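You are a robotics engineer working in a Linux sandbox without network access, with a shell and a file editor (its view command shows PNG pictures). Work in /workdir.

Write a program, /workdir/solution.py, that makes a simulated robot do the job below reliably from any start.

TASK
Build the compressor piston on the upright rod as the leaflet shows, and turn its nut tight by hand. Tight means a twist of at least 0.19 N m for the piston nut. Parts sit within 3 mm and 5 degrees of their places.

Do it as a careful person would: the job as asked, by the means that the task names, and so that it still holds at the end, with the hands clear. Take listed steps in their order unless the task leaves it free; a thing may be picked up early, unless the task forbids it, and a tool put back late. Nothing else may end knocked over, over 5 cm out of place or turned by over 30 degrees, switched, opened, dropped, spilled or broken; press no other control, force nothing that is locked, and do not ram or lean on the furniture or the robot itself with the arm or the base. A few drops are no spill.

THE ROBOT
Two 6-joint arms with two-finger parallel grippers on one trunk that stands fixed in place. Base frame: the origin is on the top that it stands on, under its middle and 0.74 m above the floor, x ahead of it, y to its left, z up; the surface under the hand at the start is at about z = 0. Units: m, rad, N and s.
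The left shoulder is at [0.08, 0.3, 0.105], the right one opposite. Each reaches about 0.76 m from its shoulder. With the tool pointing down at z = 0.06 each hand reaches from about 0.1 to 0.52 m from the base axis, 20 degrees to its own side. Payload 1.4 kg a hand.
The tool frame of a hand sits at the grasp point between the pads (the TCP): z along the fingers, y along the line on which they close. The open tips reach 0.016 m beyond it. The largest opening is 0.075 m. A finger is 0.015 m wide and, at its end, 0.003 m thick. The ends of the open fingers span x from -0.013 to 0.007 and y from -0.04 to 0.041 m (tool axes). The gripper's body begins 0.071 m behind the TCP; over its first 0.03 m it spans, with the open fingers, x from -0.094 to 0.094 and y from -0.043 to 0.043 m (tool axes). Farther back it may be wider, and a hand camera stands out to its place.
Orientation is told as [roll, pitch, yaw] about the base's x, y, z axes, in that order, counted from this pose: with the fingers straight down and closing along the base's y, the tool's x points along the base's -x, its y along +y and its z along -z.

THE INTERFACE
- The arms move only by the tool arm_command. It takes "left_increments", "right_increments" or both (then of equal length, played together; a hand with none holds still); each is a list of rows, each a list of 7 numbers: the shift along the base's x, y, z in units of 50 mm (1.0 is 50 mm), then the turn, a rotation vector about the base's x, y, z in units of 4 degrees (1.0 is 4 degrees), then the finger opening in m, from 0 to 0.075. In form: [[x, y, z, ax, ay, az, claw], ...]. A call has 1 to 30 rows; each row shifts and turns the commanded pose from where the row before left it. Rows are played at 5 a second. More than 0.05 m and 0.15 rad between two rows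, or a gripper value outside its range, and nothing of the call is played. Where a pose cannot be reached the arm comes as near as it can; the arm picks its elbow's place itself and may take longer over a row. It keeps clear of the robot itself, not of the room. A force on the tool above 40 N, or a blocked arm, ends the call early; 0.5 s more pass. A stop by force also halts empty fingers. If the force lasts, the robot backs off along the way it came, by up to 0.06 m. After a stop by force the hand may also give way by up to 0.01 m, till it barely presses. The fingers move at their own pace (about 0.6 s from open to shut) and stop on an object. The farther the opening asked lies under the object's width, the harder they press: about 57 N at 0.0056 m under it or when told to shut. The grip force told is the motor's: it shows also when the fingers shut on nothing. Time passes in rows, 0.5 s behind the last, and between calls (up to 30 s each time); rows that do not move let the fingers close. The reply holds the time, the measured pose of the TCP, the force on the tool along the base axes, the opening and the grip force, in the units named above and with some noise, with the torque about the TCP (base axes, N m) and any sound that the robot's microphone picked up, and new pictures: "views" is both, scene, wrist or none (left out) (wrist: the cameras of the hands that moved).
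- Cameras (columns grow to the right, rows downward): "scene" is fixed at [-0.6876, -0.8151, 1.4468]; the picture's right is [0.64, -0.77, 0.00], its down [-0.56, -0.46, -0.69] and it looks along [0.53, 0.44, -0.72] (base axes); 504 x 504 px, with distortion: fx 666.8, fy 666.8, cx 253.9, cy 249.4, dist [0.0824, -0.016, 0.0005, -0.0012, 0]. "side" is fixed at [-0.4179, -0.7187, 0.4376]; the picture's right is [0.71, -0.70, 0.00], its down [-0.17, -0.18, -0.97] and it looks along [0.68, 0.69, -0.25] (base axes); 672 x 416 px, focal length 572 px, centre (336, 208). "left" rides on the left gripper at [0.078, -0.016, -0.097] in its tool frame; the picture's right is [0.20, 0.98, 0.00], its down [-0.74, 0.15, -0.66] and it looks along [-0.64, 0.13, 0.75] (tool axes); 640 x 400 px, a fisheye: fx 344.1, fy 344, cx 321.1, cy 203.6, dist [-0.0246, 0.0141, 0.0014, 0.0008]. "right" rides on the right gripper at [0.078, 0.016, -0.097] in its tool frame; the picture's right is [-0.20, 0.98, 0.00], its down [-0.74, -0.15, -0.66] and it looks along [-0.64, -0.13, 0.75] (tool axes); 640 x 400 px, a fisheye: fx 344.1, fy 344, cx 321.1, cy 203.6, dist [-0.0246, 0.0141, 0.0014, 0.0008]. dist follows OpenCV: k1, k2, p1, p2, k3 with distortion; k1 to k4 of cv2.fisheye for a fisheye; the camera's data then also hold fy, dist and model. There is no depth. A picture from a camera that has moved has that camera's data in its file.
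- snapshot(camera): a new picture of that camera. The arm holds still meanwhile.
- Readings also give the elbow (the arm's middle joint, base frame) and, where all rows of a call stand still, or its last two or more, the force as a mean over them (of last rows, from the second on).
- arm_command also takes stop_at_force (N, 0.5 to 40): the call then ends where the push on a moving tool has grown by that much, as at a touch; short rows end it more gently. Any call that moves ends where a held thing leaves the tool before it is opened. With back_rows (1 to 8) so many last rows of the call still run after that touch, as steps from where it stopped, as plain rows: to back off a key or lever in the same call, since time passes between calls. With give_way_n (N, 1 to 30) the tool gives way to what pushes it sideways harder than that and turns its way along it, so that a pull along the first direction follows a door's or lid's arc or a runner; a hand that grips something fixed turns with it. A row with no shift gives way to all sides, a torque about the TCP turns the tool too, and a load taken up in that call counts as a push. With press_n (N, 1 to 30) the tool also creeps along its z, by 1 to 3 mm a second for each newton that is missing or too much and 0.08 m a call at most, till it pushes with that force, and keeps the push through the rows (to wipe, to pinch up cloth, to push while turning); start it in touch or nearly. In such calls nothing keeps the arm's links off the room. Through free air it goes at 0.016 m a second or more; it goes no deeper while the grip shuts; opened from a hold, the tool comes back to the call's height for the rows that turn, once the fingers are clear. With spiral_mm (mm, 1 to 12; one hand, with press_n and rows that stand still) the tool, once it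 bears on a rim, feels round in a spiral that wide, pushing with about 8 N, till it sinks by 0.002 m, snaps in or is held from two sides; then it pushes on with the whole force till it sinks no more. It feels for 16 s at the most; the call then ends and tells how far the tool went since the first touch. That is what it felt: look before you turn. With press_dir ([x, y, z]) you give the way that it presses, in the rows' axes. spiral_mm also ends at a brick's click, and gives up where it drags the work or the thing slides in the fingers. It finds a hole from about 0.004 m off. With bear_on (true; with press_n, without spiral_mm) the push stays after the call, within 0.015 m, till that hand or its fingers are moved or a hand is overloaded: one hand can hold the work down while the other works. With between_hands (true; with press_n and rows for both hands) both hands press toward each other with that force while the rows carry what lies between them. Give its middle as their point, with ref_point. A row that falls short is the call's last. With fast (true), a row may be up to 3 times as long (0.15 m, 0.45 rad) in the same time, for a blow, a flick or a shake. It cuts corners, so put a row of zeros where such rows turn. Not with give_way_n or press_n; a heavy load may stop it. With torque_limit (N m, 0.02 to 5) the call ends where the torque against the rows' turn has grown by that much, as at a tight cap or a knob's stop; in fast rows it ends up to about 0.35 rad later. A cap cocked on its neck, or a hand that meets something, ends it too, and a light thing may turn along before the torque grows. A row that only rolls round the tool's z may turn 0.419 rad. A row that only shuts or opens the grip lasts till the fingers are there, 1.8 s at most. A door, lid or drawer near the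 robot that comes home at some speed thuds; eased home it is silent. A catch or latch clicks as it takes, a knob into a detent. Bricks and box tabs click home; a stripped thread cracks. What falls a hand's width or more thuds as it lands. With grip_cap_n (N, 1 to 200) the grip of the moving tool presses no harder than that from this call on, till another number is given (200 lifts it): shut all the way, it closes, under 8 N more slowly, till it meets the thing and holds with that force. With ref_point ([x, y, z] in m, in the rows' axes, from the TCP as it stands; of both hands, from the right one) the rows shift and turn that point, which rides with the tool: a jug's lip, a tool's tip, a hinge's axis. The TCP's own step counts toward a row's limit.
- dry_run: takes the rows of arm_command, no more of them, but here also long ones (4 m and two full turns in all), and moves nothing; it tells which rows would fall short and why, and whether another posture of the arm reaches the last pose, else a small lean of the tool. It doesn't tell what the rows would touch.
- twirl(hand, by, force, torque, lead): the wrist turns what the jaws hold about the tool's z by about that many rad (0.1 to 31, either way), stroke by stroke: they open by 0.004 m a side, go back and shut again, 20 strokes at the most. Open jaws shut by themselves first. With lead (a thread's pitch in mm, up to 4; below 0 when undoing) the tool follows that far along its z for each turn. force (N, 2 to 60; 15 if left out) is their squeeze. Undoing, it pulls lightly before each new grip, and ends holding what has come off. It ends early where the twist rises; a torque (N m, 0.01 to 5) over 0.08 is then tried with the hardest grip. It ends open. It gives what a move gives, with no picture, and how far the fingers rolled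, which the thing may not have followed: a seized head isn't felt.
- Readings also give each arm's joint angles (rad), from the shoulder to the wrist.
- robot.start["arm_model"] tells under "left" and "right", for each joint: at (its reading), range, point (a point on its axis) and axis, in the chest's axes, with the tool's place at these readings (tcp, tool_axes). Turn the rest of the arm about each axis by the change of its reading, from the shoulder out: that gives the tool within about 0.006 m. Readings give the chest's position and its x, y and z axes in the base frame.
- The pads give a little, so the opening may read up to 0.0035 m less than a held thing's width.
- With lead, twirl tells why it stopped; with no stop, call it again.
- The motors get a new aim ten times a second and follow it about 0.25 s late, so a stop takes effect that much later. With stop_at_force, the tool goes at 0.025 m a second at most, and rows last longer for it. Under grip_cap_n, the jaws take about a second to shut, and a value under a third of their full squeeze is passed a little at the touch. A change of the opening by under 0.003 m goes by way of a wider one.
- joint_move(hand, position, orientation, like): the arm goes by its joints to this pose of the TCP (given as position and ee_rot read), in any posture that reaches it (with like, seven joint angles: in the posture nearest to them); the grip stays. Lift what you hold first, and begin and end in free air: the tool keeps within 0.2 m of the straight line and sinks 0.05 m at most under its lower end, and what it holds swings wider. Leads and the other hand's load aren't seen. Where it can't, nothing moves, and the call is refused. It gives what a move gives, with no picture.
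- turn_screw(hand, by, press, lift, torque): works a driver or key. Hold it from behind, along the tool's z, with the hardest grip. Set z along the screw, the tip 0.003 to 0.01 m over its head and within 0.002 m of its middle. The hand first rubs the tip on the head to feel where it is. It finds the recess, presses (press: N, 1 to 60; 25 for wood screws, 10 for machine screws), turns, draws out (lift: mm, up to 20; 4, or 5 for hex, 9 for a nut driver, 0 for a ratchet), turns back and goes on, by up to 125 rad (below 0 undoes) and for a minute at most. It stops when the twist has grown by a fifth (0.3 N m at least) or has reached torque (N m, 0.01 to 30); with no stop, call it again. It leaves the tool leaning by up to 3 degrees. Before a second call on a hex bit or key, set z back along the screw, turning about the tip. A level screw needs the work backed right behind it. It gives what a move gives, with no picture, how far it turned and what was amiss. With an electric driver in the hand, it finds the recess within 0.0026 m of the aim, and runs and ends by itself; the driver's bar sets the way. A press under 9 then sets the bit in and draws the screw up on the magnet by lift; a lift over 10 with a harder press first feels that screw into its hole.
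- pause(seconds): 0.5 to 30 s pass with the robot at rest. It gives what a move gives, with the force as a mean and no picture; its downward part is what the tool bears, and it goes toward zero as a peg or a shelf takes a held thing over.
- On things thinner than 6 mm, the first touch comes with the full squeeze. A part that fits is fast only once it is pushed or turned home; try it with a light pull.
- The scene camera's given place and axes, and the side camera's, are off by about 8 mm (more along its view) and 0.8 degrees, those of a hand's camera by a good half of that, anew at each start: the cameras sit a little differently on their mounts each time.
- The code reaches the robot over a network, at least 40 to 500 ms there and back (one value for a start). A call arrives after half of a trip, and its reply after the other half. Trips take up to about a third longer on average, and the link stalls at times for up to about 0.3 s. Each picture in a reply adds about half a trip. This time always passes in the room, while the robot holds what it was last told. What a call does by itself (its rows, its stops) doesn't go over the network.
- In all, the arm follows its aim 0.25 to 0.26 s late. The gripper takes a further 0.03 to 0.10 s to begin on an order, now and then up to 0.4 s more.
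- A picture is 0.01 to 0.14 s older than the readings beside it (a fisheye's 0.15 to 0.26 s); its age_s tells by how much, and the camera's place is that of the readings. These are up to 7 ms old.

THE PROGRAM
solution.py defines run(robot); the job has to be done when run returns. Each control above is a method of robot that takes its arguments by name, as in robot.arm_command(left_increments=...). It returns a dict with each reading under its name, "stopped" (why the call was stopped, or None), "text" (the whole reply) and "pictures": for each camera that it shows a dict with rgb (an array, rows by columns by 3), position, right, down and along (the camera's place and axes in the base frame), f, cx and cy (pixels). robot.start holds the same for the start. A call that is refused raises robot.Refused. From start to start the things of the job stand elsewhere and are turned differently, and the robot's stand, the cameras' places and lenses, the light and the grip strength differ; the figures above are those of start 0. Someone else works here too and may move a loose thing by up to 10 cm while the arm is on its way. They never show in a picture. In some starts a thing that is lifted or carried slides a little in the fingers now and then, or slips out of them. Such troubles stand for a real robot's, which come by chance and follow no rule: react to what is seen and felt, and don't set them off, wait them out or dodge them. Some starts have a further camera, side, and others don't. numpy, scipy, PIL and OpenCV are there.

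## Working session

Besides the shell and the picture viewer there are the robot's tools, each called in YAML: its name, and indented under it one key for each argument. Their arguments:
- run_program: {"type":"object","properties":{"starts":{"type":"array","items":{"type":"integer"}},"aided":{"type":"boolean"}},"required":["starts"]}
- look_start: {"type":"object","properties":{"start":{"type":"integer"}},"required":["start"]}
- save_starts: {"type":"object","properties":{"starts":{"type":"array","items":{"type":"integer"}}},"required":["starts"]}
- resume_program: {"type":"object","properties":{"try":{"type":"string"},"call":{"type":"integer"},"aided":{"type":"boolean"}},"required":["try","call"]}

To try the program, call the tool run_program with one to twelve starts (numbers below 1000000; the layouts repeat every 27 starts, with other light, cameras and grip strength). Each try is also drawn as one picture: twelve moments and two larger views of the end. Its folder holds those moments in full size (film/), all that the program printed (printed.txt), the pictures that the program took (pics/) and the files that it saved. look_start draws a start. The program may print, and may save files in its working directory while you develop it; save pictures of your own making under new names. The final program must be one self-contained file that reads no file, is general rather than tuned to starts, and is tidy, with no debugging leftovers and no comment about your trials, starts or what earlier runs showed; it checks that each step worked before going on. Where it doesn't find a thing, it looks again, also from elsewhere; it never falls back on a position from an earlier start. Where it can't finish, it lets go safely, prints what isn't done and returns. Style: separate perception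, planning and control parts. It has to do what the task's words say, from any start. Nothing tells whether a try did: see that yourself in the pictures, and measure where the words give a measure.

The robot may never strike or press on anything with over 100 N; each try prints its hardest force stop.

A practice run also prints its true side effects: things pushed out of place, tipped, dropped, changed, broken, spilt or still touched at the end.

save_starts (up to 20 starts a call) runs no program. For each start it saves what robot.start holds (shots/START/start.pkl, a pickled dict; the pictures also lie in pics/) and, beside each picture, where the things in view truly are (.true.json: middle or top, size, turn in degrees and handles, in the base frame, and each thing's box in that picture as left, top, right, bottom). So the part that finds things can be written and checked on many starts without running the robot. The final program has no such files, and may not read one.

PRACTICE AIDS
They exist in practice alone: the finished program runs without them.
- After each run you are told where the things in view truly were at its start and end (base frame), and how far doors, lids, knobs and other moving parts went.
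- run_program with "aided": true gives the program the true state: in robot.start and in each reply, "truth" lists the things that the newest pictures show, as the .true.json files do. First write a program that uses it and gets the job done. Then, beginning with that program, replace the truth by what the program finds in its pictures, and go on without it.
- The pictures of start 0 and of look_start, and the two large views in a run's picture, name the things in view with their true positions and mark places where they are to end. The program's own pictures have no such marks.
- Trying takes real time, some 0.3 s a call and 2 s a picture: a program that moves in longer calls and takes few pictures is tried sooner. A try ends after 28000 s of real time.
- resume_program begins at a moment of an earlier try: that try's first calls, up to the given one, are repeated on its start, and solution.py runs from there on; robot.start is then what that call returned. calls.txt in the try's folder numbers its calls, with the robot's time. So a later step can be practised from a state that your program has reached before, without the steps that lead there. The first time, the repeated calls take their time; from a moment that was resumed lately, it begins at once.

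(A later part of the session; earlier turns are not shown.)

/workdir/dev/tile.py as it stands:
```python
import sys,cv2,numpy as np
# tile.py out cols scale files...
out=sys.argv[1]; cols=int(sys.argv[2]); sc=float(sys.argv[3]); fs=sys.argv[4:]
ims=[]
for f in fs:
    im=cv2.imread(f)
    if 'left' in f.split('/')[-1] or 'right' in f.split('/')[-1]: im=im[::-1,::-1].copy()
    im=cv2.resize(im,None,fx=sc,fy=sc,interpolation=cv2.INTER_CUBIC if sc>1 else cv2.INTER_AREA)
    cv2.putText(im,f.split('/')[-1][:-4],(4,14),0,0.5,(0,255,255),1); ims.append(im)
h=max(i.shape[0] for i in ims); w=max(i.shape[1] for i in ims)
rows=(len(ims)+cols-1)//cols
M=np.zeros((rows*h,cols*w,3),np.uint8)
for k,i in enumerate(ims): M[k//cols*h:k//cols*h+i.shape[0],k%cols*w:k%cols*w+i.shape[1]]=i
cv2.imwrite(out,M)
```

```bash
cd /workdir; ls runs runs/004_start0; cat runs/004_start0/printed.txt | cut -c1-260
```

```text
runs:
002_start1
003_start0
004_start0

runs/004_start0:
calls.txt
film
film.png
log.pkl
pics
printed.txt
solution.py
1  l t 1.4 cmd [0.38 0.3  0.15] err [ 1.2 -0.3 -1.1] rot [ 0.    0.29 -0.11] F [1.8, 0.2, 0.5] T [-0.02, 0.04, 0.01] w 0.075 0.0  
2  r t 2.9 cmd [ 0.38 -0.3   0.15] err [ 0.4  1.5 -0.1] rot [-0.    0.23  0.17] F [1.0, 1.0, 1.5] T [-0.03, 0.03, 0.01] w 0.0751 0.1  
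3  r t 4.5 cmd [ 0.27 -0.25  0.15] err [2.3 0.8 0.9] rot [-0.09 -0.18 -0.22] F [1.6, -0.3, 0.1] T [0.04, -0.03, 0.01] w 0.0751 0.1  
4  r t 6.4 cmd [ 0.211  -0.1584  0.15  ] err [ 1.4 -0.6 -2.2] rot [0.04 0.12 0.35] F [0.0, -0.7, -0.9] T [0.02, -0.01, 0.05] w 0.0751 0.1  
5  r t 8.1 cmd [ 0.211  -0.1584  0.08  ] err [1.  0.6 2.5] rot [ 0.24 -0.17  0.05] F [0.3, -0.2, 0.3] T [-0.04, -0.01, 0.02] w 0.0751 0.2  
6  r t 10.0 cmd [ 0.2256 -0.1447  0.08  ] err [-0.   0.9  0.6] rot [ 0.07  0.14 -0.04] F [-0.5, 0.2, -0.3] T [0.0, -0.02, 0.0] w 0.0751 0.0  
7  r t 11.5 cmd [ 0.2402 -0.131   0.13  ] err [-0.6 -0.1  0.1] rot [ 0.11  0.03 -0.01] F [-0.4, -0.5, 0.0] T [0.05, -0.01, 0.03] w 0.0751 0.0  
8  r t 13.2 cmd [ 0.2475 -0.1242  0.19  ] err [-0.2  0.2 -0.2] rot [ 0.19 -0.06  0.1 ] F [0.3, 0.4, 0.2] T [0.03, -0.01, 0.01] w 0.0751 0.0  
9  r t 15.5 cmd [ 0.2667 -0.1681  0.15  ] err [-0.7  1.1  0.8] rot [ 0.01 -0.51  0.01] F [-0.1, 0.4, 0.2] T [0.0, -0.04, 0.01] w 0.0751 0.1  
10  r t 17.2 cmd [ 0.2624 -0.1876  0.08  ] err [-1.2  0.4 -0.6] rot [-0.42 -0.02 -0.04] F [-1.3, 0.1, -0.5] T [0.02, 0.02, -0.05] w 0.0751 0.0  
11  r t 19.5 cmd [ 0.3213 -0.1828  0.08  ] err [-2.3 -1.3  0.1] rot [ 0.16  0.06 -0.41] F [-0.3, -1.0, -1.1] T [0.03, -0.05, -0.01] w 0.0751 0.2  
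12  r t 21.0 cmd [ 0.3288 -0.2013  0.12  ] err [-2.7 -0.1 -2.6] rot [-0.1   0.39 -0.14] F [0.2, 0.4, -0.5] T [0.0, 0.0, -0.01] w 0.0751 0.2  
13  r t 23.7 cmd [ 0.2246 -0.1943  0.12  ] err [ 1.2 -0.1  1.2] rot [ 0.59 -0.01  0.14] F [0.7, -0.4, 0.2] T [0.04, 0.0, 0.04] w 0.0751 0.0  
14  r t 26.4 cmd [ 0.1753 -0.1068  0.08  ] err [-1.7 -0.3  1.6] rot [0.25 0.15 0.02] F [0.3, -1.1, -0.2] T [-0.01, -0.01, 0.0] w 0.0751 0.1  
15  r t 28.1 cmd [ 0.1753 -0.1068  0.16  ] err [-1.4  0.7  0.1] rot [-0.1  -0.07 -0.2 ] F [-0.8, 0.4, -0.9] T [0.02, -0.04, 0.02] w 0.0751 0.1  
wall 37.39548707008362
16  r t 30.0 cmd [ 0.27 -0.25  0.15] err [-0.9  0.4  2.1] rot [ 0.04 -0.3  -0.38] F [0.4, 0.0, 0.4] T [-0.02, 0.0, 0.0] w 0.0751 0.2  
17  r t 32.0 cmd [ 0.3  -0.25  0.15] err [ 0.2 -0.8 -0.3] rot [-0.    0.23  0.23] F [0.6, -0.4, 0.9] T [0.01, -0.02, 0.0] w 0.0751 0.1  
18 step r t 32.8 cmd [ 0.301 -0.25   0.15 ] err [-0.8 -0.6 -0.2] rot [-0.    0.23  0.23] F [0.7, -0.7, 0.5] T [0.0, 0.01, 0.03] w 0.0751 0.0  
19 step r t 33.7 cmd [ 0.302 -0.25   0.15 ] err [-1.5 -0.4 -0.5] rot [-0.    0.23  0.23] F [-1.3, -2.1, -1.1] T [-0.05, 0.04, 0.02] w 0.0751 0.0  
20 step r t 34.5 cmd [ 0.303 -0.25   0.15 ] err [-1.5 -0.9 -0.5] rot [-0.    0.23  0.11] F [-0.6, 0.2, -0.5] T [0.0, 0.01, 0.01] w 0.0751 0.2  
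21 step r t 35.3 cmd [ 0.304 -0.25   0.15 ] err [-1.6 -1.1 -1.5] rot [-0.    0.34  0.11] F [-1.0, -1.6, -0.9] T [-0.01, 0.01, -0.02] w 0.0751 0.0  
22 step r t 36.1 cmd [ 0.305 -0.25   0.15 ] err [-2.2 -1.2 -1.9] rot [-0.05  0.46  0.14] F [-0.2, -1.1, -0.1] T [0.02, 0.0, 0.02] w 0.0751 0.0  
23 step r t 37.0 cmd [ 0.306 -0.25   0.15 ] err [-2.2 -0.9 -1.8] rot [-0.1   0.34  0.12] F [-0.8, -0.6, -1.5] T [0.01, -0.03, 0.02] w 0.0751 0.1  
24 step r t 37.8 cmd [ 0.305 -0.25   0.15 ] err [-0.9 -0.7 -1.3] rot [-0.1   0.23  0.12] F [-0.8, 0.3, -1.0] T [0.02, -0.02, 0.03] w 0.0751 0.0  
25 step r t 38.6 cmd [ 0.304 -0.25   0.15 ] err [ 0.1 -0.9 -1.1] rot [-0.1   0.23  0.12] F [-0.5, -0.4, -0.1] T [0.04, 0.01, 0.0] w 0.0751 0.1  
26 step r t 39.5 cmd [ 0.303 -0.25   0.15 ] err [ 0.6 -0.7 -0.1] rot [-0.    0.06  0.17] F [0.9, 0.0, -0.5] T [0.03, 0.04, -0.01] w 0.0751 0.0  
27 step r t 40.3 cmd [ 0.302 -0.25   0.15 ] err [ 1.5 -0.5  0. ] rot [-0.    0.06  0.17] F [0.9, 0.2, -0.6] T [0.02, 0.0, -0.01] w 0.0751 0.0  
28 step r t 41.1 cmd [ 0.301 -0.25   0.15 ] err [ 2.  -0.1  0.2] rot [ 0.   -0.17  0.17] F [0.7, -0.9, 0.5] T [0.02, 0.03, 0.03] w 0.0751 0.1  
29 step r t 42.0 cmd [ 0.3  -0.25  0.15] err [ 1.7 -0.4  0.1] rot [ 0.1  -0.17  0.23] F [0.7, -1.1, 0.0] T [-0.01, 0.01, 0.01] w 0.0751 0.1  
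30 step r t 42.8 cmd [ 0.299 -0.25   0.15 ] err [ 1.8 -0.1  0. ] rot [ 0.1  -0.17  0.23] F [1.0, -0.3, 0.9] T [0.01, 0.0, 0.02] w 0.0751 0.2  
31 step r t 43.6 cmd [ 0.298 -0.25   0.15 ] err [1.4 0.  0.2] rot [ 0.1  -0.06  0.17] F [0.5, -0.1, 0.7] T [-0.01, -0.01, 0.0] w 0.0751 0.1  
32 step r t 44.4 cmd [ 0.299 -0.25   0.15 ] err [ 0.2  0.  -0.2] rot [0.1  0.06 0.28] F [0.5, 0.3, 0.2] T [-0.01, 0.02, 0.05] w 0.0751 0.0  
33 step r t 45.2 cmd [ 0.3  -0.25  0.15] err [-0.8  0.2 -0.2] rot [0.1  0.06 0.28] F [0.2, 1.1, 0.7] T [-0.01, -0.01, 0.0] w 0.0751 0.1  
34 step r t 46.1 cmd [ 0.3   -0.249  0.15 ] err [-0.7 -0.4 -0.6] rot [-0.    0.06  0.23] F [-0.4, -0.3, -0.3] T [0.03, 0.04, -0.02] w 0.0751 0.1  
35 step r t 46.9 cmd [ 0.3   -0.248  0.15 ] err [-0.7 -1.1 -0.4] rot [0.1  0.06 0.34] F [0.3, -0.4, -0.4] T [0.02, 0.01, 0.05] w 0.0751 0.1  
36 step r t 47.8 cmd [ 0.3   -0.247  0.15 ] err [-0.9 -1.  -0.2] rot [0.1  0.06 0.34] F [-0.7, -0.4, 0.5] T [-0.02, 0.03, -0.01] w 0.0751 0.1  
37 step r t 48.6 cmd [ 0.3   -0.246  0.15 ] err [-1.2 -0.6 -0.5] rot [0.1  0.06 0.34] F [-0.4, 0.4, 1.0] T [0.0, 0.0, 0.02] w 0.0751 0.1  
38 step r t 49.4 cmd [ 0.3   -0.245  0.15 ] err [-1.2  0.  -0.3] rot [0.1  0.06 0.34] F [1.1, -1.1, -0.3] T [0.0, 0.01, -0.03] w 0.0751 0.0  
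39 step r t 50.2 cmd [ 0.3   -0.244  0.15 ] err [-1.1 -0.7 -0.6] rot [0.1  0.11 0.23] F [0.3, 0.4, -0.7] T [0.01, 0.0, -0.01] w 0.0751 0.1  
40 step r t 51.1 cmd [ 0.3   -0.245  0.15 ] err [-0.7  0.2 -0.6] rot [0.1  0.11 0.23] F [-0.8, 0.5, -1.3] T [0.02, 0.03, 0.03] w 0.0751 0.2  
41 step r t 51.9 cmd [ 0.3   -0.246  0.15 ] err [-0.8  0.  -0.8] rot [0.1  0.11 0.17] F [-0.3, -0.2, -1.1] T [-0.02, -0.03, 0.02] w 0.0751 0.1  
42 step r t 52.7 cmd [ 0.3   -0.247  0.15 ] err [-0.8  1.1 -0.8] rot [0.1  0.11 0.17] F [-0.1, -0.2, 0.9] T [0.01, 0.03, 0.0] w 0.0751 0.1  
43 step r t 53.7 cmd [ 0.3   -0.248  0.15 ] err [-0.4  0.4 -0.7] rot [-0.1   0.17  0.06] F [0.3, -0.1, 0.2] T [0.02, -0.04, -0.02] w 0.0751 0.0  
44 step r t 54.5 cmd [ 0.3   -0.249  0.15 ] err [-0.3  0.4 -0.8] rot [-0.1   0.17  0.06] F [0.1, 0.9, -0.2] T [0.02, -0.04, 0.01] w 0.0751 0.1  
45 step r t 55.4 cmd [ 0.3  -0.25  0.15] err [ 0.   0.3 -0.7] rot [-0.1   0.17  0.06] F [0.9, -0.2, 0.8] T [-0.01, 0.02, 0.0] w 0.0751 0.1  
46 step r t 56.2 cmd [ 0.3   -0.251  0.15 ] err [ 0.1 -0.1 -0.3] rot [-0.1   0.06  0.06] F [0.9, 0.0, 0.1] T [-0.01, 0.0, 0.01] w 0.0751 0.0  
47 step r t 57.0 cmd [ 0.3   -0.252  0.15 ] err [0.  0.5 0. ] rot [-0.2   0.06  0.  ] F [0.6, 0.4, 0.0] T [0.0, 0.01, -0.04] w 0.0751 0.1  
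48 step r t 57.9 cmd [ 0.3   -0.251  0.15 ] err [0.1 0.2 0. ] rot [-0.2   0.06  0.06] F [-0.3, 1.1, -0.6] T [0.02, 0.01, 0.01] w 0.0751 0.0  
49 step r t 58.7 cmd [ 0.3  -0.25  0.15] err [ 0.1 -0.7  0. ] rot [-0.2   0.06  0.06] F [0.2, 0.1, 0.3] T [0.02, 0.02, -0.01] w 0.0751 0.1  
50 step r t 59.5 cmd [ 0.3   -0.25   0.151] err [-0.4 -0.6 -1.1] rot [-0.2   0.11  0.18] F [-0.5, -0.6, -0.4] T [0.0, 0.02, 0.0] w 0.0751 0.1  
51 step r t 60.3 cmd [ 0.3   -0.25   0.152] err [-0.7 -1.2 -1.5] rot [-0.2   0.11  0.06] F [0.0, 0.2, -0.2] T [0.0, -0.02, -0.02] w 0.0751 0.1  
52 step r t 61.2 cmd [ 0.3   -0.25   0.153] err [-0.6 -0.6 -0.6] rot [-0.1   0.06  0.12] F [-0.4, -0.3, -0.4] T [0.01, -0.06, -0.02] w 0.0751 0.0  
53 step r t 62.0 cmd [ 0.3   -0.25   0.154] err [-0.5 -1.5 -0.5] rot [-0.1   0.06 -0.05] F [-0.1, 0.0, -0.7] T [-0.01, 0.01, -0.01] w 0.0751 0.0  
54 step r t 62.8 cmd [ 0.3   -0.25   0.155] err [-0.6 -1.  -1.5] rot [-0.1   0.06  0.06] F [0.6, 0.0, 0.0] T [-0.03, -0.03, 0.02] w 0.0751 0.1  
55 step r t 63.6 cmd [ 0.3   -0.25   0.156] err [-0.7 -0.5 -1.1] rot [-0.1  -0.06  0.12] F [-0.4, -0.4, -0.2] T [0.05, -0.02, 0.03] w 0.0751 0.1  
56 step r t 64.5 cmd [ 0.3   -0.25   0.155] err [-0.6 -0.9 -0.2] rot [-0.1  -0.06  0.  ] F [0.7, 0.4, -0.5] T [-0.03, -0.06, 0.01] w 0.0751 0.0  
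57 step r t 65.3 cmd [ 0.3   -0.25   0.154] err [-0.6 -0.6  0.8] rot [-0.1  -0.06  0.12] F [0.3, 0.4, 0.1] T [-0.01, 0.01, 0.01] w 0.0751 0.0  
58 step r t 66.3 cmd [ 0.3   -0.25   0.153] err [-0.3 -0.3  1.6] rot [-0.1  -0.06  0.12] F [0.6, -0.1, 0.3] T [-0.02, 0.03, 0.05] w 0.0751 0.0  
59 step r t 67.2 cmd [ 0.3   -0.25   0.152] err [ 0.2 -0.4  1.7] rot [-0.1  -0.17  0.17] F [0.3, -0.3, 1.1] T [-0.03, 0.08, -0.01] w 0.0751 0.1  
60 step r t 68.0 cmd [ 0.3   -0.25   0.151] err [ 0.2 -0.5  1. ] rot [-0.1  -0.06  0.06] F [-0.2, -0.7, -0.3] T [-0.02, 0.03, 0.01] w 0.0751 0.1  
61 step r t 68.8 cmd [ 0.3  -0.25  0.15] err [-0.3 -0.6  0.8] rot [-0.1   0.17  0.12] F [0.8, 0.6, -0.1] T [0.01, 0.01, -0.03] w 0.0751 0.0  
62 step r t 69.7 cmd [ 0.3   -0.25   0.149] err [-0.3 -0.7  0.2] rot [-0.15  0.17  0.03] F [0.4, -0.1, 0.2] T [0.0, -0.04, -0.03] w 0.0751 0.0  
63 step r t 70.5 cmd [ 0.3   -0.25   0.148] err [-0.9 -0.5  0.4] rot [-0.2   0.29  0.12] F [-0.2, -0.6, 0.7] T [-0.02, -0.01, 0.01] w 0.0751 0.0  
64 step r t 71.3 cmd [ 0.3   -0.25   0.149] err [-0.9 -0.6 -0.6] rot [-0.2   0.29  0.12] F [0.5, -0.5, 0.3] T [0.0, -0.01, -0.01] w 0.0751 0.1  
65 step r t 72.2 cmd [ 0.3  -0.25  0.15] err [-0.9 -0.6 -1.6] rot [-0.2   0.29  0.12] F [-0.8, 0.2, -0.6] T [0.02, -0.03, -0.01] w 0.0751 0.0  
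wall 75.29093194007874
66  l t 74.4 cmd [0.25 0.15 0.15] err [0.7 3.2 1.3] rot [-0.11 -0.23  0.49] F [0.7, 0.4, 0.6] T [-0.01, 0.02, 0.03] w 0.075 0.1  
67  l t 76.4 cmd [0.2242 0.0141 0.13  ] err [ 2.  -0.6  0.4] rot [-0.11  0.07 -0.1 ] F [0.0, 0.1, -1.4] T [0.0, 0.0, 0.0] w 0.075 0.0  
68  l t 77.9 cmd [ 0.2342 -0.0033  0.08  ] err [ 0.2  1.5 16. ] rot [-1.14 -0.78  0.04] F [-1.4, 2.3, 7.9] T [-0.64, -0.56, 0.07] w 0.075 0.0  
69  l t 79.8 cmd [ 0.2442 -0.0206  0.08  ] err [ 0.8  0.4 -1.1] rot [ 0.15  0.2  -0.03] F [0.4, 0.6, 0.4] T [0.04, -0.01, -0.01] w 0.075 0.1  
70  l t 81.3 cmd [ 0.2541 -0.038   0.13  ] err [0.5 1.  0. ] rot [-0.05 -0.03 -0.09] F [-1.0, 0.2, 0.7] T [-0.01, 0.02, -0.02] w 0.075 0.0  
71  l t 83.0 cmd [ 0.2591 -0.0466  0.19  ] err [1.4 1.7 0. ] rot [-0.15 -0.09 -0.09] F [-0.6, 0.0, -0.1] T [0.03, -0.01, -0.04] w 0.075 0.1  
72  l t 85.3 cmd [ 0.1939 -0.0466  0.15  ] err [0.8 0.1 0.1] rot [ 0.    0.25 -0.08] F [0.1, -0.1, -0.8] T [-0.01, 0.01, -0.05] w 0.075 0.0  
73  l t 87.0 cmd [ 0.1939 -0.0466  0.08  ] err [-0.1  0.1  2.9] rot [-0.37 -0.27  0.07] F [-0.8, -0.4, 0.9] T [0.0, 0.01, 0.02] w 0.075 0.1  
74  l t 89.1 cmd [0.2093 0.0401 0.12  ] err [ 0.7 -4.2 -0.6] rot [ 0.09 -0.39  0.14] F [0.4, -1.0, 0.8] T [0.03, -0.01, -0.01] w 0.075 0.1  
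75  l t 91.2 cmd [0.2926 0.0197 0.08  ] err [-0.2  0.3  0.4] rot [ 0.05 -0.11 -0.06] F [-0.7, -0.7, -1.1] T [0.01, 0.01, -0.03] w 0.075 0.1  
76  l t 93.9 cmd [0.3  0.1  0.15] err [-0.1 -2.2 -0.4] rot [-0.19  0.17 -0.82] F [0.1, -1.1, -0.6] T [0.01, -0.05, 0.0] w 0.075 0.1  
77  l t 96.0 cmd [0.36 0.15 0.1 ] err [-1.1 -0.4 -0.8] rot [-0.   -0.29 -0.63] F [-2.6, 0.6, -0.7] T [-0.01, -0.04, -0.05] w 0.075 0.0  
78  r t 97.8 cmd [ 0.38 -0.25  0.15] err [-2.2  1.2 -1.2] rot [ 0.03 -0.2  -0.06] F [-2.0, 0.2, -1.3] T [-0.03, -0.03, 0.0] w 0.0751 0.1  
79  r t 100.5 cmd [ 0.4  -0.05  0.12] err [-1.  -3.8 -0.1] rot [-0.09  0.29 -0.29] F [-0.1, -0.1, 0.5] T [-0.01, 0.0, 0.0] w 0.0751 0.0  
80  l t 102.3 cmd [0.36 0.15 0.1 ] err [-0.6 -0.9 -1.1] rot [ 0.11 -0.17 -0.52] F [0.2, 0.2, -0.7] T [0.01, -0.02, 0.0] w 0.0303 0.0  
82  l t 104.4 cmd [0.36 0.15 0.1 ] err [-0.6 -1.  -1. ] rot [-0.17 -0.11 -0.29] F [-0.9, 0.0, -0.1] T [0.0, -0.01, -0.04] w 0.0001 38.8  
83  l t 108.1 cmd [0.36 0.15 0.1 ] err [ 0.3  0.6 -1.3] rot [0.09 0.41 0.06] F [0.4, 0.3, 0.2] T [0.02, -0.04, -0.01] w 0.075 0.1  
wall 123.91824531555176
```

```bash
cd /workdir; P=runs/004_start0/pics; ls $P/*.png | tr '\n' ' '; python3 dev/tile.py dev/t.png 3 1 $(ls $P/*right.png | tail -n +2 | head -15); python3 dev/tile.py dev/t2.png 3 1 $(ls $P/*left.png | tail -n +2 | head -12)
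```

```text
runs/004_start0/pics/000_left.png runs/004_start0/pics/000_right.png runs/004_start0/pics/000_scene.png runs/004_start0/pics/000_side.png runs/004_start0/pics/004_right.png runs/004_start0/pics/006_right.png runs/004_start0/pics/007_right.png runs/004_start0/pics/008_right.png runs/004_start0/pics/009_right.png runs/004_start0/pics/011_right.png runs/004_start0/pics/012_right.png runs/004_start0/pics/013_right.png runs/004_start0/pics/015_right.png runs/004_start0/pics/016_right.png runs/004_start0/pics/017_right.png runs/004_start0/pics/019_right.png runs/004_start0/pics/079_left.png runs/004_start0/pics/080_left.png runs/004_start0/pics/082_left.png runs/004_start0/pics/083_left.png runs/004_start0/pics/084_left.png runs/004_start0/pics/085_left.png runs/004_start0/pics/087_left.png runs/004_start0/pics/088_left.png runs/004_start0/pics/089_left.png runs/004_start0/pics/095_right.png runs/004_start0/pics/096_left.png runs/004_start0/pics/097_right.png runs/004_start0/pics/098_left.png runs/004_start0/pics/100_left.png runs/004_start0/pics/101_right.png 
```

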